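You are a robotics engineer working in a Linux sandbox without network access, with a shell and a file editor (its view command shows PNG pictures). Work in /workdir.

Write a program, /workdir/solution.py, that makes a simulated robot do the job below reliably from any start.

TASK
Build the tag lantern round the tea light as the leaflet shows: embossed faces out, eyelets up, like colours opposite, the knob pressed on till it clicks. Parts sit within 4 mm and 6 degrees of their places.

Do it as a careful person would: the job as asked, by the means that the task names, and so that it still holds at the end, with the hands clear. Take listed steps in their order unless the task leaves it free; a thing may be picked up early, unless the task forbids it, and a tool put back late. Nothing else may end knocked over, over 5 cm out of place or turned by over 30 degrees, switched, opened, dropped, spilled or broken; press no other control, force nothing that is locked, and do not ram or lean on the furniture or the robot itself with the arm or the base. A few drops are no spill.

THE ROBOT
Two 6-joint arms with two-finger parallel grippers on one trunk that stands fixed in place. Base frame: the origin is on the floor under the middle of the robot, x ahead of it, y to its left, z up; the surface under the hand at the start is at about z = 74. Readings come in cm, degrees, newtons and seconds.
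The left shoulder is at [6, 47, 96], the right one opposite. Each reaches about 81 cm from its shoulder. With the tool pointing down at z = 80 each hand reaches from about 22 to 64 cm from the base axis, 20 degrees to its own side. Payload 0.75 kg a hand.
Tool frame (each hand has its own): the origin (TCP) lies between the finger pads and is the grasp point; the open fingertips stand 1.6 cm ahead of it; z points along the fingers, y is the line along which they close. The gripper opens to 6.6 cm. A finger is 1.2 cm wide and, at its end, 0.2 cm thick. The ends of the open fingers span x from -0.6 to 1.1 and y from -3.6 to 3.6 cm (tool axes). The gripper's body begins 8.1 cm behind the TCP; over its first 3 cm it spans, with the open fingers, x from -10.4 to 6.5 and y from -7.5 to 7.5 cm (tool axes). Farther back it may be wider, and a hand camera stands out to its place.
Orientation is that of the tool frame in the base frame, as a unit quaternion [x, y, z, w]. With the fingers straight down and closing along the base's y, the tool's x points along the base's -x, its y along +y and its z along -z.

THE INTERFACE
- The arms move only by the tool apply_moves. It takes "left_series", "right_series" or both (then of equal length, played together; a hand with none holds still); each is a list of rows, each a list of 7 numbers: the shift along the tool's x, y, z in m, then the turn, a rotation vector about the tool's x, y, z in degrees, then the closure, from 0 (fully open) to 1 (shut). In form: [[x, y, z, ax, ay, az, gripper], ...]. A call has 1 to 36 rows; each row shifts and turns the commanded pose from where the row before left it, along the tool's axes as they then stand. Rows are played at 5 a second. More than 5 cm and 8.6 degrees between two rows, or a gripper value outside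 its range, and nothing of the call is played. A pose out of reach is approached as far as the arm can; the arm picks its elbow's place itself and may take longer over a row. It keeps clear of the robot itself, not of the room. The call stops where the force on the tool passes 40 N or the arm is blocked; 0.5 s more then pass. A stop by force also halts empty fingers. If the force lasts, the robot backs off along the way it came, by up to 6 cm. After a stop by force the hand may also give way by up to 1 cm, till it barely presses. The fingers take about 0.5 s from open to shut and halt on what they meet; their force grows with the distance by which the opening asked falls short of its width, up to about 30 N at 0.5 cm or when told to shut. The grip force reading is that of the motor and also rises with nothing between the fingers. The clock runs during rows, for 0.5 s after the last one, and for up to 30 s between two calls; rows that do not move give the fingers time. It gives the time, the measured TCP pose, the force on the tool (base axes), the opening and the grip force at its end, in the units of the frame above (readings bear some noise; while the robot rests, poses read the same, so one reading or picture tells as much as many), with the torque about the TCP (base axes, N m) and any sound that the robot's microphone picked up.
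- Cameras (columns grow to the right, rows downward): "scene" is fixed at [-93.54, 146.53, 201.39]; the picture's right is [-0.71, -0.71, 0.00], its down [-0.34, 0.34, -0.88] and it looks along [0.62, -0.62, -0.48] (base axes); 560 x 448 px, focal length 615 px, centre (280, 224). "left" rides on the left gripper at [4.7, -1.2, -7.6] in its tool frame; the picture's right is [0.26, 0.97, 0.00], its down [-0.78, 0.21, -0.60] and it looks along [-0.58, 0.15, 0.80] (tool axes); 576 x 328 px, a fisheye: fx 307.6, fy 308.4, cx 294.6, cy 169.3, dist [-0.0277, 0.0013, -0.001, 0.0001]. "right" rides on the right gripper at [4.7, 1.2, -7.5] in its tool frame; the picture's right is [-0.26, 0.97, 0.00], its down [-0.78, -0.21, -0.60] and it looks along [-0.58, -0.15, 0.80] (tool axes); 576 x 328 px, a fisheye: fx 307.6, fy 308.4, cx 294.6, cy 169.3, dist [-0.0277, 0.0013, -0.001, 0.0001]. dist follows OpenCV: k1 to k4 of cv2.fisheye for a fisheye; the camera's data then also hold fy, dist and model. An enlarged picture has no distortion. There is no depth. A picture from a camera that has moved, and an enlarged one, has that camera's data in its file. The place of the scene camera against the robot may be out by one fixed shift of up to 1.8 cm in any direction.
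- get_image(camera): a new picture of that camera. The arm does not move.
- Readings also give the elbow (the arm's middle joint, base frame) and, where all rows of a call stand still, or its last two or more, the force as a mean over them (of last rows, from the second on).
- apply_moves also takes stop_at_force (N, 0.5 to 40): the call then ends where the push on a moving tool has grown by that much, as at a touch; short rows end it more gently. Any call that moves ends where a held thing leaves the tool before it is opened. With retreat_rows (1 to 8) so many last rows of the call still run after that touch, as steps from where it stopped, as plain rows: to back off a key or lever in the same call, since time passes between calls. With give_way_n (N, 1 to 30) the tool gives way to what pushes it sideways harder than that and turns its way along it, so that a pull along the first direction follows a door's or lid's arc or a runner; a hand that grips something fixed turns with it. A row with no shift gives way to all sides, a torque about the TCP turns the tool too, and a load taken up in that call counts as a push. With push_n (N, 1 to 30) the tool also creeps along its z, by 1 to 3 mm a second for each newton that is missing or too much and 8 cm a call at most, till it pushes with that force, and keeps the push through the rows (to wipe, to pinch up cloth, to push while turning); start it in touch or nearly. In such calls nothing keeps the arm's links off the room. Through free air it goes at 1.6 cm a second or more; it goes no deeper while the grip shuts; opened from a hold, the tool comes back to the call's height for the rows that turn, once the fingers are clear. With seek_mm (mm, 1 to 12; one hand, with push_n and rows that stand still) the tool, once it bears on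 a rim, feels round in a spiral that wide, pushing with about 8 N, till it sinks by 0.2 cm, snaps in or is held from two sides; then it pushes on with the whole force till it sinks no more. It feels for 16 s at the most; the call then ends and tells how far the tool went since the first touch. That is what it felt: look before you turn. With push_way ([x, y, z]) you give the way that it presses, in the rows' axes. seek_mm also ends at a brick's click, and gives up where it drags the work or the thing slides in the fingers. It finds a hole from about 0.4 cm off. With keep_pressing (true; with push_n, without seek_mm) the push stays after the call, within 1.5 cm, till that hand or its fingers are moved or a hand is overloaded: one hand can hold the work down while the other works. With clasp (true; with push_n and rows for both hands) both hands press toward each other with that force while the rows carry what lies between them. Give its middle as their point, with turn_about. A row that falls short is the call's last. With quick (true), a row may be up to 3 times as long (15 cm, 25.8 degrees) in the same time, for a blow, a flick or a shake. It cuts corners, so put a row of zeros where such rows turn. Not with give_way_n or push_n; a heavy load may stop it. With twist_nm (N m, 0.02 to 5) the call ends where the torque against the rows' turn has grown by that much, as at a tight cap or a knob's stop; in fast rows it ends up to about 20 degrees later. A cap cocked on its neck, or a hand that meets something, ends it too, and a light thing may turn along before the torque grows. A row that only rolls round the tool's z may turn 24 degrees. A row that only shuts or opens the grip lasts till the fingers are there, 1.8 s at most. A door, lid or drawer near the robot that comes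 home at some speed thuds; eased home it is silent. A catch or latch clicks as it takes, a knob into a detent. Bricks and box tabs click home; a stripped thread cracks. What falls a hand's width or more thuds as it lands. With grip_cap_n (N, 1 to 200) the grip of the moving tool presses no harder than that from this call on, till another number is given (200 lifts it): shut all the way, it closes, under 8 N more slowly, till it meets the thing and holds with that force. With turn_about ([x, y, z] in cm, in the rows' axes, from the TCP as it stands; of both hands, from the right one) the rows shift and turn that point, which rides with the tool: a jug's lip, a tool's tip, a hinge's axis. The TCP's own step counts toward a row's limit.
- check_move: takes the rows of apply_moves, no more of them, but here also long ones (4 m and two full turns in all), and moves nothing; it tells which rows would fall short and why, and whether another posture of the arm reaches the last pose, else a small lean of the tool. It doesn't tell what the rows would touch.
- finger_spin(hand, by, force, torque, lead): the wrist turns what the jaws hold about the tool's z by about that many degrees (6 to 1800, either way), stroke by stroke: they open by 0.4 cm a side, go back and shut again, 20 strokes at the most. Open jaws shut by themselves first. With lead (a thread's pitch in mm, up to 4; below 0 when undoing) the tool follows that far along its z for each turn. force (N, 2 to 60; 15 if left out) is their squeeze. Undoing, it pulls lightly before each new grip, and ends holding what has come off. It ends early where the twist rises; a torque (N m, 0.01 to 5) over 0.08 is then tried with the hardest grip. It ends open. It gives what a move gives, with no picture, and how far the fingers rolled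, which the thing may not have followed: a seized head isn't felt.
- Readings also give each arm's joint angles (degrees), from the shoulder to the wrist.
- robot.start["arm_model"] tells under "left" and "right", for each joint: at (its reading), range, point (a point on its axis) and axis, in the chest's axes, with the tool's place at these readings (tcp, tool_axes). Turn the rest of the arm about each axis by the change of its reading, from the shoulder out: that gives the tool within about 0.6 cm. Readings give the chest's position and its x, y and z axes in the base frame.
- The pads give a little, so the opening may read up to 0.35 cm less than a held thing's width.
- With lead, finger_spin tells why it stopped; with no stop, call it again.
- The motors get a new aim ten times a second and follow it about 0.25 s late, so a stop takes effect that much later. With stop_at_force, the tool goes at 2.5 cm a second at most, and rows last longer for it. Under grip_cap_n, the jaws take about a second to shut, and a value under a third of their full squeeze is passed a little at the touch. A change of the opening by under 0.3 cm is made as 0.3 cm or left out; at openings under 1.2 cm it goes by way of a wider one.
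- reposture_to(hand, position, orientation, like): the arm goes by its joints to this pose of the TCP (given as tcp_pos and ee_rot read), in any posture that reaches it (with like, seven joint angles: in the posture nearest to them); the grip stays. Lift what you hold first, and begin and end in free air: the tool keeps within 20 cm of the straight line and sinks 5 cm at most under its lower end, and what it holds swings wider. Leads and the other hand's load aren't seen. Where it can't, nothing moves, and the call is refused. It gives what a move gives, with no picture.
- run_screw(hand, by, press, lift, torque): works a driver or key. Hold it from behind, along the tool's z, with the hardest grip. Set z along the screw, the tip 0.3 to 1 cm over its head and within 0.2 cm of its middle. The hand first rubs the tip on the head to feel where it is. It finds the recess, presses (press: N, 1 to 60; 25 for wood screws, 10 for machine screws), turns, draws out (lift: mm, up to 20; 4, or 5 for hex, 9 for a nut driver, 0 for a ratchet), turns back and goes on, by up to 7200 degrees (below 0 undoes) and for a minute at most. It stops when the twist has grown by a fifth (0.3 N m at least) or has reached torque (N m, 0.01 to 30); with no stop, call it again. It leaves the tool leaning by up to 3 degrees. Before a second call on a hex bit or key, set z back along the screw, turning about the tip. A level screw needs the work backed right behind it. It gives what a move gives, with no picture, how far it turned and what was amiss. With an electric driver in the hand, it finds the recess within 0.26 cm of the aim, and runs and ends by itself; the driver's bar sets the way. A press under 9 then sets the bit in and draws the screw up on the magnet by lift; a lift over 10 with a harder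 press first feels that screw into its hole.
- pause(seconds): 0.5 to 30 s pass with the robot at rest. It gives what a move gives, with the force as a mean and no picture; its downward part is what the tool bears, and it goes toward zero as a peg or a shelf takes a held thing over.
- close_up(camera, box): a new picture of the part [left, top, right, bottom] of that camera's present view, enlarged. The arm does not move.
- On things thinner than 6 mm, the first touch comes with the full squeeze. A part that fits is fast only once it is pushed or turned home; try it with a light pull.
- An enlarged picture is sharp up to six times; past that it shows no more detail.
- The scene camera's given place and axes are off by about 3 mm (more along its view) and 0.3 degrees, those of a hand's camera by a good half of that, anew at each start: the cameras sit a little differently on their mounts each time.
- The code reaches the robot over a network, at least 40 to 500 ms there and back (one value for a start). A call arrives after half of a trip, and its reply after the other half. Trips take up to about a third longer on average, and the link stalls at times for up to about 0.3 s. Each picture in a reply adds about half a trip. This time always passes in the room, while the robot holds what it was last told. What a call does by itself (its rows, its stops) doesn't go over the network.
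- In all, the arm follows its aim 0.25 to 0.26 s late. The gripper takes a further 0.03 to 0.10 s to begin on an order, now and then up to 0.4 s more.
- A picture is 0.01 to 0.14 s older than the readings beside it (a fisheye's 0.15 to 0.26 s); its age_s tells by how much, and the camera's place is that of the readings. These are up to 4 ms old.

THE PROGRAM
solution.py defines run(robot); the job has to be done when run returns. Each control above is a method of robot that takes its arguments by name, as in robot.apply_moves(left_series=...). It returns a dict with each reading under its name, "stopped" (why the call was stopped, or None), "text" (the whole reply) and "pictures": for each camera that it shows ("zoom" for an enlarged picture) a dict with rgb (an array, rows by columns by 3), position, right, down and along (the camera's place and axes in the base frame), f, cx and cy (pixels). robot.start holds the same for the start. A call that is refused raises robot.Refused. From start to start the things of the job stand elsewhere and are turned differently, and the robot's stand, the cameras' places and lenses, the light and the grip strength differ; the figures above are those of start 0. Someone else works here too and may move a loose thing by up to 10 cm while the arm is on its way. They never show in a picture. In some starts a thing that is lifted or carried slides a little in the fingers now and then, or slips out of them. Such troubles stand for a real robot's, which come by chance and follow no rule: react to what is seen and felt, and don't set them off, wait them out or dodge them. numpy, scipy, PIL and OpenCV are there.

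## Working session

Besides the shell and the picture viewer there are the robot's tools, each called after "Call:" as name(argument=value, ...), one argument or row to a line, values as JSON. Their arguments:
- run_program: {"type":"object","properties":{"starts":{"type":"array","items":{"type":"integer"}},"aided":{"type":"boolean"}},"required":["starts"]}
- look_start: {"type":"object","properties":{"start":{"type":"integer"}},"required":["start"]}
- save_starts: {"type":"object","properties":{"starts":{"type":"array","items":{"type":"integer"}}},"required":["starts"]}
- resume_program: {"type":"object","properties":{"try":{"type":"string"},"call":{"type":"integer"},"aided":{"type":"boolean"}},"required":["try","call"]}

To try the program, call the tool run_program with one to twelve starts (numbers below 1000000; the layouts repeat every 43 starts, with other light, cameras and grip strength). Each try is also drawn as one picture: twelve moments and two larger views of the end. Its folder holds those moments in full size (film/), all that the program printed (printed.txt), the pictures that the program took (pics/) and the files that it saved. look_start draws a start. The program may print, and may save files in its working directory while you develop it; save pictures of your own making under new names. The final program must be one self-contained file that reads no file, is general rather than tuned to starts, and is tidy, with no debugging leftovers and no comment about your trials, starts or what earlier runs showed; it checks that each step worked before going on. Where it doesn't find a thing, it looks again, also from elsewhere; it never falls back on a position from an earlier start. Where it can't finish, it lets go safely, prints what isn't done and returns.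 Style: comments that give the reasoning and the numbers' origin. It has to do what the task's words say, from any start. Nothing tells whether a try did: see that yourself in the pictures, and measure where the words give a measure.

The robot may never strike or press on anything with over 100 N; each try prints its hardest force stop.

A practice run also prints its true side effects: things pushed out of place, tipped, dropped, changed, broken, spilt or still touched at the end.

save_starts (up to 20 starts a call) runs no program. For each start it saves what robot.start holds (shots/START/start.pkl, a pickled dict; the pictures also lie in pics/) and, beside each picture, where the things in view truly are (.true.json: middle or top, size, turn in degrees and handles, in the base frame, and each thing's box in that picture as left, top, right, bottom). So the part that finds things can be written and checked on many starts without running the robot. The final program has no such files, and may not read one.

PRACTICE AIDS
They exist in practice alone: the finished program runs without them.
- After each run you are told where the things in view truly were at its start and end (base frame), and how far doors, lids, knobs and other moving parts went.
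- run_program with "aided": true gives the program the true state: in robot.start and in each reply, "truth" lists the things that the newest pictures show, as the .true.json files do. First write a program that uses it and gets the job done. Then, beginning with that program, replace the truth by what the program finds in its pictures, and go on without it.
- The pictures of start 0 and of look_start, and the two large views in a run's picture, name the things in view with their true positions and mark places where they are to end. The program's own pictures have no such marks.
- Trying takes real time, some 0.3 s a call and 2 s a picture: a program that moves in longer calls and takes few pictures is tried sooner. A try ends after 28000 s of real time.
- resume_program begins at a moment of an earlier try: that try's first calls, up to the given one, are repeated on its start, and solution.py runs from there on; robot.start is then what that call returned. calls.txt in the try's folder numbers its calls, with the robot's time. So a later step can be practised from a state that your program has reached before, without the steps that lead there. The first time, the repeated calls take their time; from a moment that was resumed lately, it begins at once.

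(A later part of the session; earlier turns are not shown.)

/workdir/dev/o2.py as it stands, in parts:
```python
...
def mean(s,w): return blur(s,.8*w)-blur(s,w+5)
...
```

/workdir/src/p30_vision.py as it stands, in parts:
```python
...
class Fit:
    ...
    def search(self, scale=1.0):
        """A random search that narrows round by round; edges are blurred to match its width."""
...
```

View /tmp/a.png

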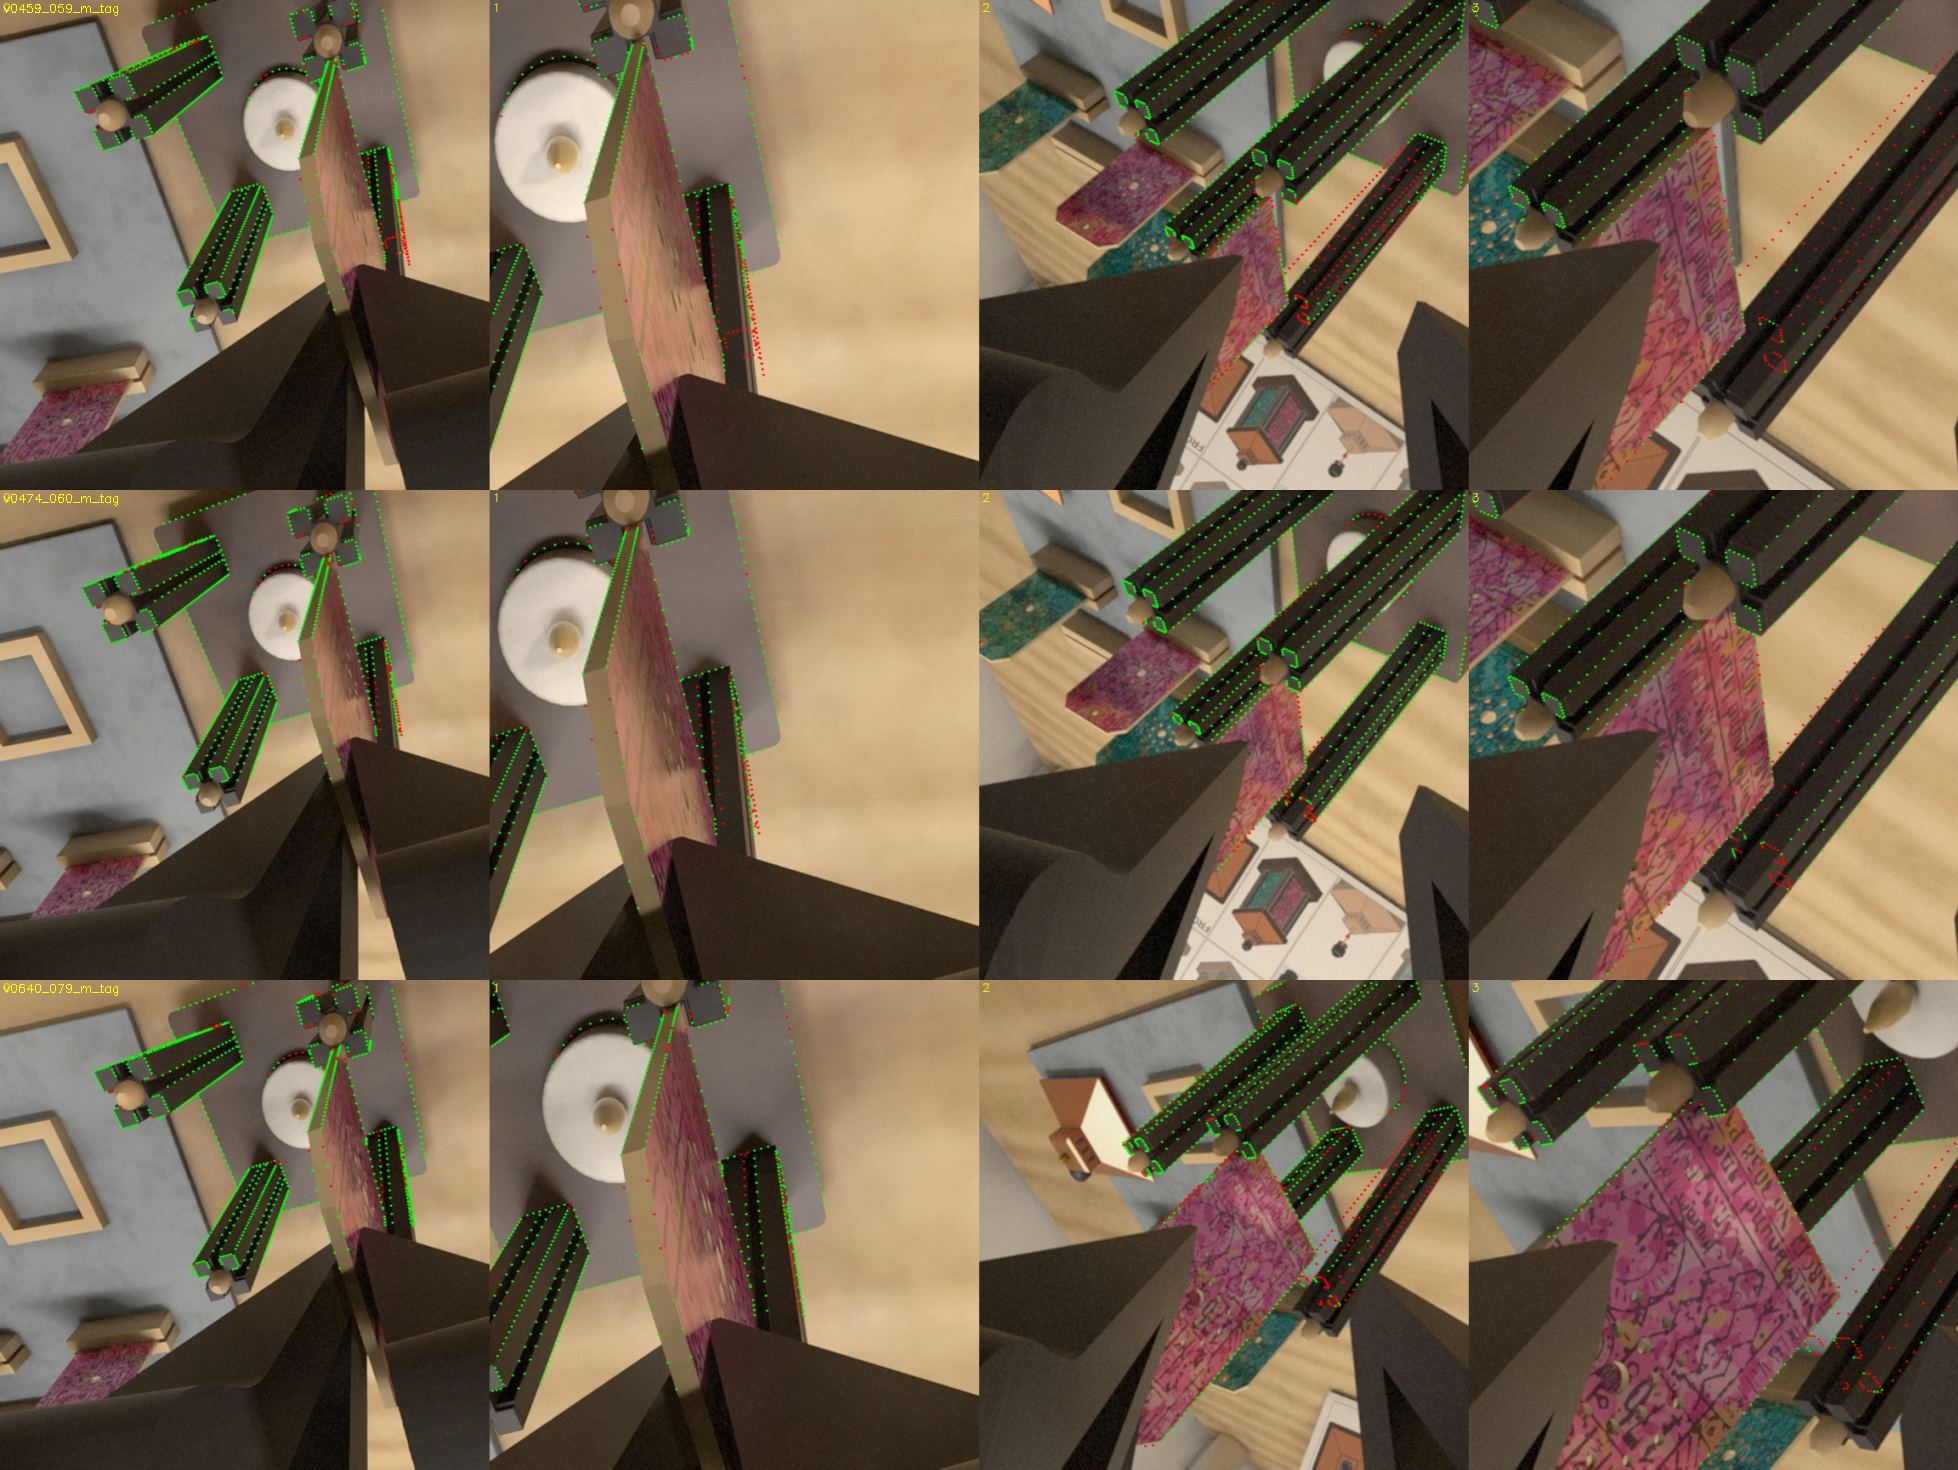

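```bash
cd /workdir/runs/042_start260 && sed -n 126,168p log.txt | cut -c1-290; echo ...; sed -n 385,419p log.txt | cut -c1-290
```

```text
 318  358s == checkpoint 06
 318  358s plan right tag pick lean 0 toward -66 x [ 0.1 -1.   0. ] seat lean 0 toward 179 x [-0.98 -0.18  0.  ] [34.78 -3.39 76.2 ] tilt 0 q [ 18.  39.  70.   0.  70. -82.] [56. 39. 68.  0. 72. 41.]
 325  365s   at grip [  0.77 251.  ] tag at [ 55.52 -31.37  80.2 ] yaw -175 tilt 0.2 | err [-0.18 -0.07 -0.  ] yaw 0 true tilt 90
 333  368s   settled [-0.69 -0.01 -1.06] mm
 334  368s took [  0.12 249.  ] open 0.1 F [-4.3, -1.1, -0.3] tag at [ 55.44 -31.35  80.11] yaw -175 tilt 0.3 | err [-0.16 -0.05 -0.09] yaw 0 true tilt 90
 335  369s   touchy line miss [-0.06  0.03 -0.84 -0.08  0.81 -0.11] F [1.8, 1.2, -3.7]
 341  378s   side 0.96 foot at [35.26 -6.63 75.1 ] yaw 11 tilt 0.0 | err [-0.24  0.17  0.  ] yaw 1 true tilt 0
 343  382s   measure rel [-0.05 -0.21  1.14] [ 0.5  0.8 -0.3] grooves [[0.09, -2.94], [0.06, 3.33]] own/side 0.88/236 0.83/122 sup [0.95, 0.96, 0.94, 0.87, 0.91, 0.87] pads [-0.02  0.01 -0.06] [-0.  -0.1 -0. ] tops [[-0.02, -0.0], [0.01, -0.02]]
 345  384s   touchy line miss [ 0.03 -0.14 -0.07 -0.1   0.05 -0.27] F [7.5, 9.1, 1.1]
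 347  387s   side 0.95 foot at [35.3  -6.66 75.1 ] yaw 11 tilt 0.0 | err [-0.2   0.14  0.  ] yaw 1 true tilt 0
 349  392s   measure rel [-0.13 -0.    0.2 ] [ 0.1  0.1 -0.2] grooves [[0.14, -3.14], [0.12, 3.14]] own/side 0.91/238 0.73/143 sup [0.95, 0.97, 0.9, 0.93, 0.94, 0.84] pads [-0.02  0.01 -0.04] [-0.1 -0.  -0. ] tops [[-0.01, -0.01], [0.0, -0.02]]
 373  405s   lined up [[-1.5, -0.1], [-1.5, -0.1]] rel [-0.07 -0.08  0.65] [-0.4 -0.1 -0. ]
 374  406s   dipped rel [-0.4   0.06 -0.8 ] [ 0.6  1.4 -0. ] F [-5.6, -7.9, -1.6]
 376  409s   side 0.73 foot at [35.68 -7.09 75.1 ] yaw 12 tilt 0.0 | err [ 0.18 -0.29  0.  ] yaw 2 true tilt 0
 378  416s   measure rel [-0.03  0.06 -0.82] [0.7 1.5 0.3] grooves [[0.05, -3.23], [0.08, 3.1]] own/side 0.86/214 0.75/124 sup [0.94, 0.95, 0.92, 0.92, 0.89, 0.82] pads [-0.04  0.01 -0.  ] [-0.1 -0.1 -0.1] tops [[0.05, -0.39], [0.02, -0.37]]
 379  418s   touchy line miss [ 0.1  -0.   -0.02 -0.12 -0.1  -0.09] F [7.1, 9.5, 0.7]
 380  419s   touchy line miss [ 0.04  0.   -0.31 -0.   -0.08 -0.07] F [5.4, 8.4, 0.1]
 381  419s   touchy line miss [ 0.01  0.01  0.11  0.22 -0.04 -0.06] F [1.9, 1.7, 2.1]
 382  420s   touchy line miss [ 0.09  0.02  0.33  0.16 -0.4  -0.06] F [-0.1, 0.9, 2.0]
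 383  421s   touchy line miss [-0.16  0.08  0.2   0.3   0.2  -0.15] F [0.1, -0.4, 1.3]
 384  422s   touchy line miss [ 0.22 -0.02  0.13 -0.17 -0.45  0.1 ] F [-1.1, 0.2, 2.7]
 386  425s   side 0.68 foot at [35.72 -7.17 75.1 ] yaw 13 tilt 0.0 | err [ 0.22 -0.37  0.  ] yaw 3 true tilt 0
 388  432s   measure rel [ 0.05 -0.   -6.9 ] [-0.2  0.1 -0.2] grooves [[-0.04, -3.35], [-0.05, 3.35]] own/side 0.82/108 0.74/104 sup [0.94, 0.96, 0.92, 0.87, 0.88, 0.78] pads [-0.04  0.01 -0.02] [-0.3  0.1 -0. ] tops [[0.47, -0.19], [0.03, -0.2]]
 389  436s   touchy line miss [-0.08 -0.11 -0.35 -0.19  0.43  0.02] F [-5.7, -8.7, -2.8]
 391  439s   side 0.70 foot at [35.71 -7.14 75.1 ] yaw 12 tilt 0.0 | err [ 0.21 -0.34  0.  ] yaw 2 true tilt 0
 393  444s   measure rel [-0.18  0.03  1.13] [-0.1  0.3  0.9] grooves [[0.15, -3.22], [0.25, 3.18]] own/side 0.92/236 0.92/111 sup [0.92, 0.94, 0.92, 0.28, 0.89, 0.92] pads [-0.02  0.01 -0.08] [-0.1 -0.  -0. ] tops [[0.13, -0.06], [0.02, 0.01]]
 395  446s   touchy line miss [-0.09  0.03 -0.29 -0.38  0.18  0.07] F [6.0, 10.4, 1.6]
 397  448s   side 0.72 foot at [35.7  -7.12 75.1 ] yaw 12 tilt 0.0 | err [ 0.2  -0.32  0.  ] yaw 2 true tilt 0
 399  452s   measure rel [-0.07  0.11 -0.02] [0.2 0.4 0.1] grooves [[0.08, -3.32], [0.09, 3.09]] own/side 0.95/236 0.74/133 sup [0.9, 0.96, 0.91, 0.32, 0.89, 0.88] pads [-0.03  0.01 -0.04] [ 0.  -0.1 -0. ] tops [[0.14, -0.07], [0.03, 0.01]]
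 413  459s   lined up [[0.7, 0.9], [0.6, 0.9]] rel [0.12 0.04 0.42] [-0.1 -0.4  0.1]
 414  460s   dipped rel [-0.1   0.24 -0.88] [0.8 0.7 0.2] F [-4.0, -5.4, -0.5]
 416  463s   side 0.70 foot at [35.66 -7.13 75.1 ] yaw 13 tilt 0.0 | err [ 0.16 -0.33  0.  ] yaw 3 true tilt 0
 418  470s   measure rel [-0.01  0.68 -0.83] [0.9 0.6 0.8] grooves [[-0.04, -4.38], [0.06, 3.09]] own/side 0.91/220 0.75/130 sup [0.91, 0.96, 0.94, 0.63, 0.92, 0.85] pads [-0.02  0.02 -0.07] [-0.  -0.1 -0.1] tops [[1.16, -0.19], [-0.11, 0.01]]
 419  473s   touchy line miss [-0.01 -0.05 -0.05 -0.13  0.09 -0.03] F [-5.1, -7.5, -1.8]
 421  477s   side 0.68 foot at [35.66 -7.11 75.1 ] yaw 12 tilt 0.0 | err [ 0.16 -0.31  0.  ] yaw 2 true tilt 0
 423  481s   measure rel [-0.08  0.29  1.34] [1.1 0.6 0.1] grooves [[0.1, -3.53], [0.11, 2.87]] own/side 0.88/238 0.93/109 sup [0.91, 0.96, 0.92, 0.34, 0.89, 0.9] pads [-0.02  0.01 -0.08] [-0.1 -0.  -0. ] tops [[0.13, -0.07], [0.02, 0.01]]
 425  483s   touchy line miss [-0.04  0.12 -0.09  0.34  0.17  0.1 ] F [6.5, 8.3, 1.1]
 427  486s   side 0.73 foot at [35.65 -7.1  75.1 ] yaw 12 tilt 0.0 | err [ 0.15 -0.3   0.  ] yaw 2 true tilt 0
 429  491s   measure rel [0.12 0.06 0.19] [ 0.1 -0.2  0.3] grooves [[-0.14, -3.27], [-0.11, 3.16]] own/side 0.93/236 0.62/132 sup [0.92, 0.96, 0.91, 0.33, 0.9, 0.82] pads [-0.02  0.02 -0.06] [-0.  -0.1 -0.1] tops [[0.16, -0.1], [0.03, 0.01]]
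 443  497s   lined up [[-0.3, 1.0], [-0.4, 1.0]] rel [0.03 0.04 0.52] [-0.2 -0.3  0.1]
 444  498s   dipped rel [-0.12  0.19 -0.68] [0.7 0.7 0.1] F [-5.0, -8.2, -1.2]
 446  500s   side 0.73 foot at [35.67 -7.15 75.1 ] yaw 13 tilt 0.0 | err [ 0.17 -0.35  0.  ] yaw 3 true tilt 0
 448  505s   measure rel [-0.04  0.68 -0.65] [0.7 0.7 0.1] grooves [[0.05, -4.35], [0.05, 3.08]] own/side 0.87/224 0.77/130 sup [0.91, 0.96, 0.95, 0.62, 0.93, 0.84] pads [-0.02  0.01 -0.06] [-0.  -0.1 -0.1] tops [[1.2, -0.18], [-0.04, -0.05]]
...
 983 1070s   touchy line miss [-0.05 -0.03 -0.08  0.1   0.13 -0.03] F [-6.0, -8.2, -2.5]
 985 1072s   side 0.72 foot at [35.64 -7.03 75.1 ] yaw 11 tilt 0.0 | err [ 0.14 -0.23  0.  ] yaw 1 true tilt 0
 987 1074s   measure rel [-0.13  0.21  1.31] [ 0.9  0.5 -0.4] grooves [[0.17, -3.39], [0.13, 2.91]] own/side 0.88/236 0.79/155 sup [0.95, 0.89, 0.91, 0.52, 0.88, 0.85] pads [-0.02  0.02 -0.09] [-0.  -0.  -0.1] tops [[0.01, 0.04], [0.01, 0.0]]
 989 1075s   touchy line miss [ 0.12  0.07  0.13  0.02 -0.09  0.  ] F [0.6, -1.4, 2.4]
 991 1077s   side 0.71 foot at [35.64 -7.03 75.1 ] yaw 11 tilt 0.0 | err [ 0.14 -0.23  0.  ] yaw 1 true tilt 0
 993 1079s   measure rel [ 0.03 -0.13  0.43] [-0.1 -0.1  0.2] grooves [[-0.04, -3.03], [-0.02, 3.29]] own/side 0.91/236 0.72/178 sup [0.95, 0.91, 0.91, 0.53, 0.89, 0.83] pads [-0.01  0.02 -0.11] [ 0.  -0.1 -0.1] tops [[0.02, 0.02], [0.01, 0.0]]
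1004 1084s   lined up [[0.2, -0.5], [0.2, -0.5]] rel [ 0.05 -0.08  0.27] [-0.2 -0.3 -0.1]
1005 1084s   dipped rel [-0.11  0.08 -0.96] [ 0.7  0.7 -0.1] F [-4.5, -5.7, -1.4]
1007 1086s   side 0.68 foot at [35.64 -7.08 75.1 ] yaw 11 tilt 0.0 | err [ 0.14 -0.28  0.  ] yaw 1 true tilt 0
1009 1089s   measure rel [-0.08  0.44 -0.96] [ 0.7  0.7 -0.2] grooves [[0.1, -3.91], [0.07, 3.1]] own/side 0.93/220 0.68/200 sup [0.94, 0.9, 0.94, 0.55, 0.86, 0.81] pads [-0.02  0.02 -0.06] [-0.  -0.1 -0.1] tops [[0.77, -0.02], [0.01, -0.04]]
1010 1091s   touchy line miss [ 0.05  0.04 -0.16 -0.1  -0.13 -0.03] F [-3.9, -5.7, -1.8]
1010 1091s !! RECOVER tag Trouble("the tag won't go in") ['keep_trying:234', '<lambda>:222', 'place:259', 'insert:339']
1010 1091s == checkpoint rec1010
1012 1094s   touchy line miss [ 0.08  0.08 -0.04  0.    0.   -0.05] F [-5.2, -9.3, -4.0]
1012 1094s plan right tag pick lean 1 toward -123 x [-0.98 -0.18  0.01] seat lean 0 toward -133 x [-0.98 -0.18  0.  ] [35.06 -3.98 76.2 ] tilt 0 q [ 56.  38.  42.   0. 101.  40.] [56. 38. 69.  0. 71. 41.]
1018 1099s   side 0.77 foot at [35.35 -6.7  75.1 ] yaw 10 tilt 0.0 | err [-0.15  0.1   0.  ] yaw 0 true tilt 0
1020 1102s   measure rel [-0.6  -0.45  1.86] [0.3 0.4 0.1] grooves [[0.61, -2.8], [0.62, 3.68]] own/side 0.92/237 0.88/214 sup [0.95, 0.96, 0.94, 0.91, 0.94, 0.9] pads [-0.02  0.01 -0.04] [-0.1 -0.   0.1] tops [[0.22, 0.0], [0.02, 0.0]]
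1022 1103s   touchy line miss [-0.09 -0.14 -0.02 -0.15  0.01 -0.08] F [5.9, 9.8, 1.8]
1024 1104s   side 0.76 foot at [35.16 -6.42 75.1 ] yaw 10 tilt 0.0 | err [-0.34  0.38  0.  ] yaw 0 true tilt 0
1026 1107s   measure rel [-0.19  0.04  0.18] [ 0.   0.1 -0.1] grooves [[0.2, -3.27], [0.19, 3.2]] own/side 0.92/238 0.77/264 sup [0.93, 0.98, 0.88, 0.94, 0.93, 0.84] pads [-0.03  0.   -0.02] [-0.1  0.  -0. ] tops [[0.21, 0.0], [0.02, -0.0]]
1032 1109s   lined up [[0.1, -0.1], [0.2, -0.1]] rel [ 0.07 -0.06  0.44] [-0.2 -0.5 -0.1]
1033 1110s   dipped rel [ 0.1   0.06 -0.62] [ 0.5  0.  -0.1] F [-3.1, -4.0, -0.6]
1035 1111s   side 0.89 foot at [35.18 -6.38 75.1 ] yaw 10 tilt 0.0 | err [-0.32  0.42  0.  ] yaw 0 true tilt 0
1037 1114s   measure rel [-0.03  0.1  -0.71] [ 1.   0.6 -0.1] grooves [[0.04, -3.27], [0.03, 3.06]] own/side 0.89/212 0.48/252 sup [0.92, 0.97, 0.91, 0.87, 0.8, 0.67] pads [-0.02  0.01 -0.05] [-0.1  0.  -0. ] tops [[-0.02, 0.0], [-0.06, 0.0]]
1038 1116s   touchy line miss [ 0.03  0.06  0.05 -0.01 -0.23  0.22] F [6.2, 9.5, 0.8]
1039 1117s   touchy line miss [ 0.03 -0.18 -0.18 -0.11  0.45 -0.35] F [-2.4, -2.3, 1.2]
1040 1117s   touchy line miss [ 0.14  0.02  0.04  0.1  -0.21  0.24] F [1.0, 1.3, 1.7]
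1041 1118s   touchy line miss [-0.05  0.05  0.22 -0.03 -0.12 -0.33] F [0.4, 0.8, 3.3]
1042 1119s   touchy line miss [-0.06  0.    0.06 -0.03 -0.12 -0.2 ] F [0.2, 1.3, 2.1]
1043 1120s   touchy line miss [-0.07 -0.03  0.08  0.29  0.17  0.28] F [-1.0, 0.8, 3.1]
1045 1121s   side 0.73 foot at [34.93 -6.   75.1 ] yaw 10 tilt 0.0 | err [-0.57  0.8   0.  ] yaw 0 true tilt 0
1047 1124s   measure rel [ 0.04 -0.   -6.69] [-0.1 -0.8 -0.3] grooves [[0.05, -3.19], [0.02, 3.19]] own/side 0.93/106 0.82/123 sup [0.9, 0.96, 0.93, 0.93, 0.89, 0.87] pads [-0.02  0.01 -0.06] [-0.1  0.2  0.1] tops [[0.12, 0.1], [0.03, 0.08]]
1048 1127s   touchy line miss [-0.06 -0.07 -0.1  -0.24  0.27 -0.18] F [-0.8, -3.1, 1.8]
1052 1129s   side 0.81 foot at [35.26 -6.4  75.1 ] yaw 10 tilt 0.0 | err [-0.24  0.4   0.  ] yaw 0 true tilt 0
1054 1131s confirm True [-0.06  0.14  0.01] [ 0.7  0.6 -0.2] [  0.91 194.  ] tag at [34.62 -3.33 81.61] yaw 100 tilt 0.9 | err [-0.28  0.47  0.01] yaw 0 true tilt 90
```

```bash
cd /workdir && cat > dev/lu.py <<'EOF'
import re,glob,sys,numpy as np
rows=[]
for f in sorted(sum((glob.glob(f'/workdir/runs/{r}_*/log.txt') for r in sys.argv[1:]),[])):
    L=open(f).read().split('\n')
    for i,l in enumerate(L):
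        if 'lined up' in l and 'grooves' in L[i-1]:
            n=int(l.split()[0])-int(L[i-1].split()[0]); m=np.array(eval(re.search(r'lined up (\[\[.*?\]\])',l)[1]))
            d=np.array(re.search(r'rel \[([^\]]*)\]',L[i+1])[1].split(),float)
            ms=[]; end=''
            for k in L[i+1:]:
                if 'confirm' in k: end='in' if 'True' in k else 'NO'; break
                if 'lined up' in k or 'RECOVER' in k: end='miss'; break
                if 'grooves' in k:
                    z=float(re.search(r'rel \[([^\]]*)\]',k)[1].split()[2]); g=np.array(eval(re.search(r'grooves (\[\[.*?\]\])',k)[1]))
                    if len(ms)<2 and (z<-.3 or not ms): ms.append((z,round(np.ptp(g[:,1]),2),abs(g[:,0]).max()))
            rows.append((f.split('/')[-2],int(l.split()[0]),n,m.mean(0).round(1),d,ms,end))
print(len(rows),sum(r[-1]=='in' for r in rows))
for r in rows:
    if '260' in r[0] and 400<r[1]<1020: continue
    if r[-1]!='in' or r[2]>=22 or abs(r[4][0])>.2: print(*r)
EOF
python dev/lu.py 041 042 | sed 's/np.float64//g'
```

```text
128 92
041_start114 386 19 [-0.8 -0. ] [-0.21 -0.03 -0.  ] [(1.51, (6.28), (0.26))] miss
041_start201 344 1 [ 0.  -0.5] [-0.23 -0.02 -0.7 ] [(-0.67, (6.31), (0.06)), (-7.09, (6.4), (0.04))] in
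041_start221 371 24 [-0.6  1.2] [-0.01  0.17 -0.72] [(-0.68, (6.35), (0.01)), (-7.05, (6.27), (0.05))] in
041_start224 333 22 [1. 1.] [ 0.03  0.17 -0.42] [(-0.42, (6.42), (0.03)), (-6.96, (6.34), (0.05))] in
041_start224 536 24 [0.2 0.6] [ 0.09  0.09 -0.56] [(-0.61, (6.41), (0.06)), (-7.0, (6.43), (0.05))] in
041_start227 378 20 [-0.6 -0.5] [-0.29 -0.12  0.01] [(1.36, (6.25), (0.36))] miss
041_start227 523 6 [-0.4  0. ] [-0.37  0.32 -0.93] [(-0.98, (6.5), (0.04)), (-6.87, (6.27), (0.08))] in
041_start230 303 8 [-0.6  0.7] [-0.3  -0.05  0.01] [(1.25, (6.29), (0.43))] miss
041_start239 326 8 [ 0.4 -1. ] [ 0.12 -0.22  0.18] [(1.65, (6.29), (0.24))] miss
041_start239 345 7 [-0.   0.6] [-0.11 -0.16 -0.25] [(1.65, (6.28), (0.02))] miss
041_start239 428 8 [0.3 0.5] [ 0.17  0.17 -0.93] [(-0.92, (6.39), (0.06)), (-6.76, (6.89), (0.18))] miss
042_start236 419 7 [0.1 0.8] [ 0.08  0.18 -0.1 ] [(1.83, (6.44), (0.08))] miss
042_start236 498 12 [-0.7  0.7] [-0.24  0.22 -1.08] [(-1.11, (6.42), (0.05)), (-6.92, (6.26), (0.0))] in
042_start236 545 2 [-0.2 -0.3] [ 0.21 -0.14 -0.76] [(-0.8, (6.33), (0.04)), (-7.09, (6.3), (0.06))] in
042_start258 503 24 [1.  1.8] [ 0.25  0.14 -0.57] [(-0.57, (6.41), (0.06)), (-7.12, (6.52), (0.03))] in
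042_start260 373 24 [-1.5 -0.1] [-0.4   0.06 -0.8 ] [(-0.82, (6.33), (0.08)), (-6.9, (6.7), (0.05))] miss
042_start262 428 6 [0.2 0. ] [-0.25  0.08 -0.59] [(-0.58, (6.35), (0.06)), (-6.97, (6.32), (0.01))] in
042_start263 331 24 [-0.4  0.8] [-0.25  0.1  -0.01] [(1.42, (6.27), (0.3))] miss
042_start263 494 16 [-0.4 -0.7] [-0.21 -0.   -0.98] [(-1.01, (6.34), (0.05)), (-7.01, (6.33), (0.06))] in
042_start263 553 6 [-0.1  1. ] [ 0.21 -0.1  -1.26] [(-1.27, (6.35), (0.04)), (-6.92, (6.29), (0.04))] in
042_start266 528 17 [-0.6 -0.2] [-0.22  0.03 -0.71] [(-0.7, (6.32), (0.06)), (-7.04, (6.34), (0.07))] in
042_start266 583 7 [0.2 0. ] [ 0.28 -0.09 -0.85] [(-0.84, (6.35), (0.05)), (-6.88, (6.54), (0.03))] in
042_start268 408 10 [0.4 0.2] [ 0.23 -0.01 -0.48] [(-0.45, (6.31), (0.08)), (-6.66, (6.77), (0.05))] miss
042_start268 441 7 [ 0.  -0.4] [ 0.   -0.04 -0.67] [(-0.67, (6.31), (0.06)), (-7.04, (6.9), (0.13))] miss
042_start269 522 18 [0.8 1.1] [ 0.22  0.06 -0.9 ] [(-0.89, (6.41), (0.06)), (-7.2, (6.42), (0.04))] in
042_start271 348 24 [-1.9  1. ] [-0.5   0.02 -0.02] [(1.48, (6.29), (0.59))] miss
042_start272 479 6 [-0.1  0.4] [-0.24  0.08 -0.9 ] [(-0.91, (6.35), (0.05)), (-6.96, (6.4), (0.08))] in
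042_start272 539 11 [0.5 0.8] [ 0.26  0.09 -0.81] [(-0.83, (6.35), (0.05)), (-6.98, (6.45), (0.05))] in
042_start278 440 11 [ 0.5 -0.7] [ 0.08 -0.23 -0.4 ] [(-0.79, (6.62), (0.09))] miss
042_start278 527 4 [0.  0.5] [ 0.21  0.08 -0.8 ] [(-0.79, (6.34), (0.04)), (-6.82, (6.33), (0.01))] in
042_start287 554 9 [0.4 0.4] [ 0.23 -0.17 -0.98] [(-1.0, (6.27), (0.05)), (-7.05, (6.24), (0.05))] in
```

```bash
cd /workdir/runs && awk '$1>=396 && $1<=500' 042_start268/log.txt | cut -c1-250 | grep -v " side " | head -50; echo; awk '$1>=418 && $1<=446' 041_start239/log.txt | cut -c1-250 | grep -v " side "; grep -h "plan right tag" 042_start268/log.txt 041_start239/log.txt | cut -c1-220
```

```text
 398  424s   measure rel [-0.08  0.05  0.25] [ 0.  -0.1  0.1] grooves [[0.07, -3.2], [0.08, 3.1]] own/side 0.93/148 0.94/131 sup [0.93, 0.9, 0.79, 0.85, 0.97, 0.94] pads [-0.05  0.01  0.51] [ 0.3 -0.2  0. ] tops [[-0.0, -0.01], [-0.0, 0.03]]
 408  429s   lined up [[0.5, 0.2], [0.4, 0.2]] rel [0.09 0.07 0.38] [ 0.3 -0.5  0.1]
 409  429s   dipped rel [ 0.23 -0.01 -0.48] [-0.2 -0.3  0.1] F [-0.4, -0.3, 1.6]
 413  439s   measure rel [ 0.06 -0.02 -0.45] [-0.3 -0.1 -0.3] grooves [[-0.06, -3.13], [-0.08, 3.18]] own/side 0.95/138 0.92/121 sup [0.93, 0.92, 0.73, 0.86, 0.97, 0.93] pads [-0.05  0.01  0.5 ] [ 0.2 -0.2  0.1] tops [[0.0, -0.13], [0.01, -0.05]]
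 414  441s   touchy line miss [-0.06  0.08  0.16  0.21 -0.17  0.26] F [6.6, 8.7, 1.6]
 415  442s   touchy line miss [-0.03 -0.02 -0.43 -0.05 -0.1   0.07] F [2.1, 1.2, 1.9]
 416  442s   touchy line miss [-0.07 -0.04  0.05 -0.24  0.21 -0.11] F [-2.4, -3.4, 0.9]
 417  443s   touchy line miss [-0.02  0.05  0.02  0.19 -0.01  0.11] F [2.6, 3.0, 1.8]
 418  444s   touchy line miss [ 0.07 -0.12  0.13 -0.21 -0.46 -0.15] F [0.4, 0.9, 2.3]
 419  445s   touchy line miss [ 0.04  0.11  0.36  0.41 -0.1  -0.22] F [0.1, 1.9, 3.2]
 423  456s   measure rel [-0.03  0.02 -6.66] [ 0.3 -0.3  0.1] grooves [[0.04, -3.4], [0.05, 3.37]] own/side 0.83/72 0.85/87 sup [0.85, 0.89, 0.65, 0.86, 0.96, 0.84] pads [-0.08 -0.01  0.45] [ 0.1 -0.1  0.1] tops [[0.0, -0.17], [0.51, -0.22]]
 424  459s   touchy line miss [-0.06  0.12 -0.2  -0.16  0.17  0.35] F [-8.5, -11.2, -3.8]
 428  468s   measure rel [0.15 0.19 1.18] [ 0.4 -0.  -0.1] grooves [[-0.14, -3.42], [-0.16, 3.01]] own/side 0.92/148 0.92/111 sup [0.94, 0.91, 0.98, 0.89, 0.97, 0.92] pads [-0.06 -0.01  0.57] [ 0.2 -0.1  0.1] tops [[-0.02, -0.02], [0.13, 0.01]]
 430  470s   touchy line miss [ 0.05  0.05 -0.14 -0.22  0.03  0.1 ] F [8.9, 12.4, 3.3]
 434  476s   measure rel [-0.01  0.01  0.18] [-0.1  0.2  0.1] grooves [[0.01, -3.23], [0.02, 3.21]] own/side 0.93/148 0.92/122 sup [0.91, 0.92, 0.89, 0.92, 0.97, 0.92] pads [-0.07  0.    0.56] [ 0.2 -0.2 -0.1] tops [[-0.02, -0.02], [0.13, 0.01]]
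 441  480s   lined up [[0.1, -0.4], [-0.1, -0.4]] rel [0.06 0.02 0.53] [ 0.3 -0.6  0.1]
 442  480s   dipped rel [ 0.   -0.04 -0.67] [-0.3  0.2  0.2] F [-1.9, -2.3, 0.8]
 446  490s   measure rel [ 0.04  0.03 -0.67] [-0.5  0.1  0.3] grooves [[-0.06, -3.18], [-0.03, 3.13]] own/side 0.95/136 0.95/112 sup [0.94, 0.9, 0.7, 0.92, 0.97, 0.95] pads [-0.05  0.01  0.5 ] [ 0.2 -0.2  0.1] tops [[0.0, 0.01], [0.02, 0.03]]
 447  492s   touchy line miss [-0.13  0.13 -0.13  0.18  0.2   0.37] F [7.5, 10.7, 1.7]
 448  492s   touchy line miss [ 0.06 -0.13 -0.1  -0.22 -0.07 -0.02] F [7.8, 11.3, 1.5]
 449  493s   touchy line miss [-0.04 -0.01  0.13  0.16  0.19 -0.23] F [0.0, -0.3, 1.8]
 450  494s   touchy line miss [ 0.04 -0.07 -0.16 -0.39 -0.09  0.07] F [-2.9, -4.9, -0.6]
 451  494s   touchy line miss [ 0.07  0.23  0.27  0.51 -0.28  0.07] F [1.5, 0.6, 2.8]
 452  495s   touchy line miss [-0.01  0.   -0.08  0.17 -0.32  0.02] F [2.2, 2.8, 3.4]
 456  507s   measure rel [ 0.04  0.34 -7.04] [-0.7 -1.1  1.1] grooves [[0.01, -3.85], [0.13, 3.05]] own/side 0.57/98 0.83/114 sup [0.66, 0.82, 0.91, 0.79, 0.73, 0.71] pads [-0.19  0.13  0.44] [0.9 0.6 0. ] tops [[-0.54, 0.04], [0.1, -0.07]]
 457  511s   touchy line miss [-0.18 -0.11 -0.06  0.03  0.03  0.18] F [-7.4, -10.9, -3.7]
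 461  516s   measure rel [-0.08  0.    0.97] [ 0.2 -0.2  0.1] grooves [[0.06, -3.17], [0.08, 3.14]] own/side 0.95/152 0.92/100 sup [0.93, 0.93, 1.0, 0.88, 0.97, 0.94] pads [-0.07 -0.01  0.91] [ 0.2 -0.   0.1] tops [[0.01, -0.02], [0.02, 0.04]]
 463  517s   touchy line miss [-0.13 -0.06 -0.33 -0.25  0.44  0.15] F [2.4, 4.3, 5.5]
 467  524s   measure rel [-0.26 -0.09 -0.01] [-0.4  0.4  0.1] grooves [[0.26, -3.06], [0.28, 3.25]] own/side 0.92/148 0.90/116 sup [0.92, 0.92, 0.72, 0.91, 0.96, 0.91] pads [-0.07  0.01  0.85] [ 0.2  0.  -0.1] tops [[0.04, -0.0], [0.05, 0.08]]
 477  529s   lined up [[-0.3, -0.4], [-0.6, -0.4]] rel [0.01 0.01 0.45] [ 0.1 -0.2  0.4]
 478  530s   dipped rel [-0.08 -0.03 -0.87] [-0.5  0.7  0.3] F [1.0, 0.8, 2.3]
 482  539s   measure rel [-0.05 -0.03 -0.87] [-0.4  0.7  0.1] grooves [[0.04, -3.12], [0.06, 3.17]] own/side 0.97/132 0.92/104 sup [0.93, 0.92, 0.58, 0.95, 0.96, 0.95] pads [-0.05  0.01  0.82] [ 0.3 -0.1  0.2] tops [[0.04, 0.02], [0.02, 0.1]]
 483  540s   touchy line miss [ 0.01  0.09  0.01 -0.03  0.01  0.23] F [9.5, 11.3, 2.3]
 484  541s   touchy line miss [-0.04  0.02 -0.01 -0.04  0.01  0.07] F [8.8, 11.6, 2.0]
 485  542s   touchy line miss [ 0.01  0.08  0.04  0.13 -0.14  0.08] F [4.2, 6.1, 0.9]
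 486  543s   touchy line miss [ 0.    0.04  0.11  0.13 -0.15 -0.01] F [1.5, 1.2, 2.3]
 487  543s   touchy line miss [ 0.01  0.03  0.01  0.2  -0.07  0.06] F [1.7, 1.3, 1.8]
 488  544s   touchy line miss [-0.03 -0.1  -0.49 -0.75  0.59 -0.12] F [-3.7, -4.9, 0.0]
 492  552s   measure rel [ 0.01 -0.05 -7.62] [-0.8  0.3  0.1] grooves [[-0.04, -3.17], [-0.03, 3.1]] own/side 0.82/62 0.68/63 sup [0.85, 0.93, 0.87, 0.94, 0.97, 0.75] pads [-0.05  0.    0.94] [0.5 0.1 0.2] tops [[-0.02, 0.13], [-0.05, 0.13]]
 493  554s   touchy line miss [ 0.05  0.05  0.29  0.2   0.14 -0.34] F [0.6, 0.8, 3.0]
 499  562s confirm True [-0.01  0.06  0.04] [-0.2 -0.6 -0.6] [  0.68 124.  ] tag at [38.44 -5.38 81.64] yaw 9 tilt 0.6 | err [-1.26  0.02  0.04] yaw -1 true tilt 90
 499  562s == checkpoint 08
 499  562s plan right tag pick lean 0 toward 144 x [-0.01 -1.   -0.  ] seat lean 0 toward -88 x [-0.98 -0.17  0.  ] [34.88 -2.89 76.2 ] tilt 0 q [ 28.  44.  64.  -3.  70. -60.] [57. 41. 65. -3. 71. 48.]

 420  409s   measure rel [-0.28  0.12  0.35] [-0.   0.2 -0. ] grooves [[0.28, 3.03], [0.28, -3.27]] own/side 0.88/236 0.97/143 sup [0.94, 0.87, 0.95, 0.93, 0.92, 0.91] pads [-0.03  0.03  0.05] [ 0.2 -0.3  0.1] tops [[-0.01, -0.02], [-0.04, -0.03]]
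 428  413s   lined up [[0.4, 0.5], [0.2, 0.5]] rel [0.   0.02 0.2 ] [-0.1  0.2  0.3]
 429  413s   dipped rel [ 0.17  0.17 -0.93] [ 0.9 -0.8  0.3] F [-4.5, -5.0, -1.7]
 433  420s   measure rel [ 0.04  0.11 -0.92] [ 0.8 -0.7 -0.1] grooves [[-0.06, 3.08], [-0.04, -3.31]] own/side 0.92/214 0.99/130 sup [0.88, 0.85, 0.92, 0.94, 0.92, 0.95] pads [-0.04  0.02  0.09] [ 0.2 -0.3  0.2] tops [[-0.07, -0.13], [-0.13, -0.04]]
 434  422s   touchy line miss [ 0.11  0.07  0.07  0.03 -0.21 -0.21] F [6.7, 8.1, 0.1]
 435  422s   touchy line miss [-0.04 -0.02 -0.05  0.11 -0.09  0.15] F [0.1, 1.2, 2.0]
 436  423s   touchy line miss [-0.02  0.02  0.09  0.12 -0.07  0.23] F [1.5, 1.0, 2.4]
 437  423s   touchy line miss [-0.07 -0.04 -0.01 -0.02 -0.07  0.13] F [-0.7, -0.9, 1.1]
 438  424s   touchy line miss [ 0.07 -0.06  0.05  0.04  0.21 -0.16] F [0.3, 0.7, 1.9]
 439  425s   touchy line miss [ 0.16  0.01  0.01 -0.28 -0.21 -0.02] F [0.1, 0.5, 3.0]
 443  433s   measure rel [-0.15 -0.15 -6.76] [ 0.8 -0.   0.5] grooves [[0.18, 3.64], [0.13, -3.25]] own/side 0.70/142 0.65/101 sup [0.74, 0.86, 0.67, 0.95, 0.79, 0.68] pads [ 0.02  0.02 -0.1 ] [ 0.  -0.   1.1] tops [[-0.1, -0.71], [0.1, -0.07]]
 444  436s   touchy line miss [ 0.04 -0.1  -0.17 -0.22  0.09 -0.05] F [0.1, 0.3, -3.7]
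 313  318s plan right tag pick lean 0 toward 150 x [-0.01 -1.   -0.  ] seat lean 0 toward -87 x [ 0.17 -0.98  0.  ] [32.46 -6.82 76.2 ] tilt 0 q [ 16.  35.  80.  -3.  63. -72.] [ 58.  32.  81.  -3.  64. -41.]
 368  386s plan right tag pick lean 0 toward 149 x [0.01 1.   0.  ] seat lean 0 toward -79 x [ 0.18 -0.98  0.  ] [38.71 -5.47 76.2 ] tilt 0 q [ 30.  33.  83.  -3.  61. 122.] [ 53.  42.  64.  -3.  71. -46.]
 499  562s plan right tag pick lean 0 toward 144 x [-0.01 -1.   -0.  ] seat lean 0 toward -88 x [-0.98 -0.17  0.  ] [34.88 -2.89 76.2 ] tilt 0 q [ 28.  44.  64.  -3.  70. -60.] [57. 41. 65. -3. 71. 48.]
 558  636s plan right tag pick lean 0 toward 136 x [0.02 1.   0.  ] seat lean 0 toward -91 x [-0.99 -0.15  0.  ] [35.98 -8.9  76.2 ] tilt 0 q [ 18.  25.  97.  -3.  56. 110.] [52. 33. 80. -3. 64. 45.]
 285  273s plan right tag pick lean 0 toward 125 x [-0.24  0.97  0.  ] seat lean 0 toward 96 x [ 0.18 -0.98 -0.  ] [39.04 -6.45 76.2 ] tilt 0 q [ 9. 46. 57.  4. 75. 86.] [ 50.  39.  68.   4.  72. -49.]
 392  379s plan right tag pick lean 0 toward 132 x [ 0.24 -0.97 -0.  ] seat lean 0 toward 106 x [ 0.2  -0.98 -0.  ] [32.82 -7.99 76.2 ] tilt 0 q [ 22.  34.  79.   4.  65. -81.] [ 54.  29.  85.   4.  65. -46.]
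 485  484s plan right tag pick lean 0 toward 134 x [ 0.24 -0.97 -0.  ] seat lean 0 toward 114 x [-0.98 -0.2   0.  ] [35.53 -3.93 76.2 ] tilt 0 q [ 21.  47.  56.   4.  76. -82.] [54. 39. 68.  4. 72. 44.]
 540  550s plan right tag pick lean 0 toward 137 x [-0.23  0.97  0.  ] seat lean 0 toward 122 x [-0.98 -0.18  0.  ] [ 36.77 -10.18  76.2 ] tilt 0 q [ 8. 33. 81.  4. 64. 86.] [49. 31. 83.  4. 66. 39.]
```

```bash
cd /workdir && cat > dev/ps.py <<'EOF'
import re,glob,sys,numpy as np
v=[]
for f in sorted(sum((glob.glob(f'/workdir/runs/{r}_*/log.txt') for r in sys.argv[1:]),[])):
    for l in open(f):
        if 'grooves' in l:
            z=float(re.search(r'rel \[([^\]]*)\]',l)[1].split()[2]); s=eval(re.search(r'sup (\[.*?\])',l)[1])
            if z>0.7: v.append((min(s[1:5]),f.split('/')[-2],l.split()[0]))
v.sort(); print(len(v)); print([x for x in v if '260' not in x[1]][:14]); print([x[0] for x in v if '260' in x[1]])
EOF
python dev/ps.py 036 037 039 041 042
```

```text
337
[(0.0, '036_start101', '369'), (0.0, '036_start74', '379'), (0.0, '036_start95', '425'), (0.0, '037_start146', '381'), (0.0, '039_start101', '431'), (0.0, '039_start182', '395'), (0.0, '039_start182', '446'), (0.0, '039_start53', '444'), (0.0, '041_start114', '453'), (0.0, '041_start201', '490'), (0.0, '041_start227', '448'), (0.0, '041_start230', '378'), (0.0, '042_start262', '355'), (0.19, '039_start50', '674')]
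[0.28, 0.31, 0.32, 0.33, 0.34, 0.35, 0.35, 0.35, 0.37, 0.44, 0.44, 0.45, 0.45, 0.46, 0.46, 0.47, 0.48, 0.48, 0.49, 0.49, 0.51, 0.52, 0.53, 0.79, 0.84, 0.86, 0.87, 0.91]
```

```bash
cd /workdir; ls; wc -l src/*.py; cat dev/make.sh; cat dev/full.py
```

```text
dev
j.png
log.txt
mont.py
pics
runs
shots
solution.py
src
src_026
src_031
src_033
src_035
src_037
src_040
start0
    10 src/p00_head.py
   122 src/p10_geometry.py
    74 src/p15_colours.py
   247 src/p20_shapes.py
   256 src/p30_vision.py
   322 src/p40_arm.py
   182 src/p50_cell.py
   288 src/p55_survey.py
   400 src/p60_job.py
   439 src/p70_build.py
    10 src/p80_run.py
  2350 total
#!/bin/bash
cat /workdir/src/p*.py > /workdir/solution.py; cd /workdir; python -m py_compile solution.py && wc -l solution.py; rm -rf __pycache__
import sys; sys.path.insert(0,'/workdir/dev')
from dev import *
def run(robot):
    try:
        c=Builder(robot); c.build(); c.clear_hands(); log('ALL DONE')
    except Exception: log(traceback.format_exc())
```

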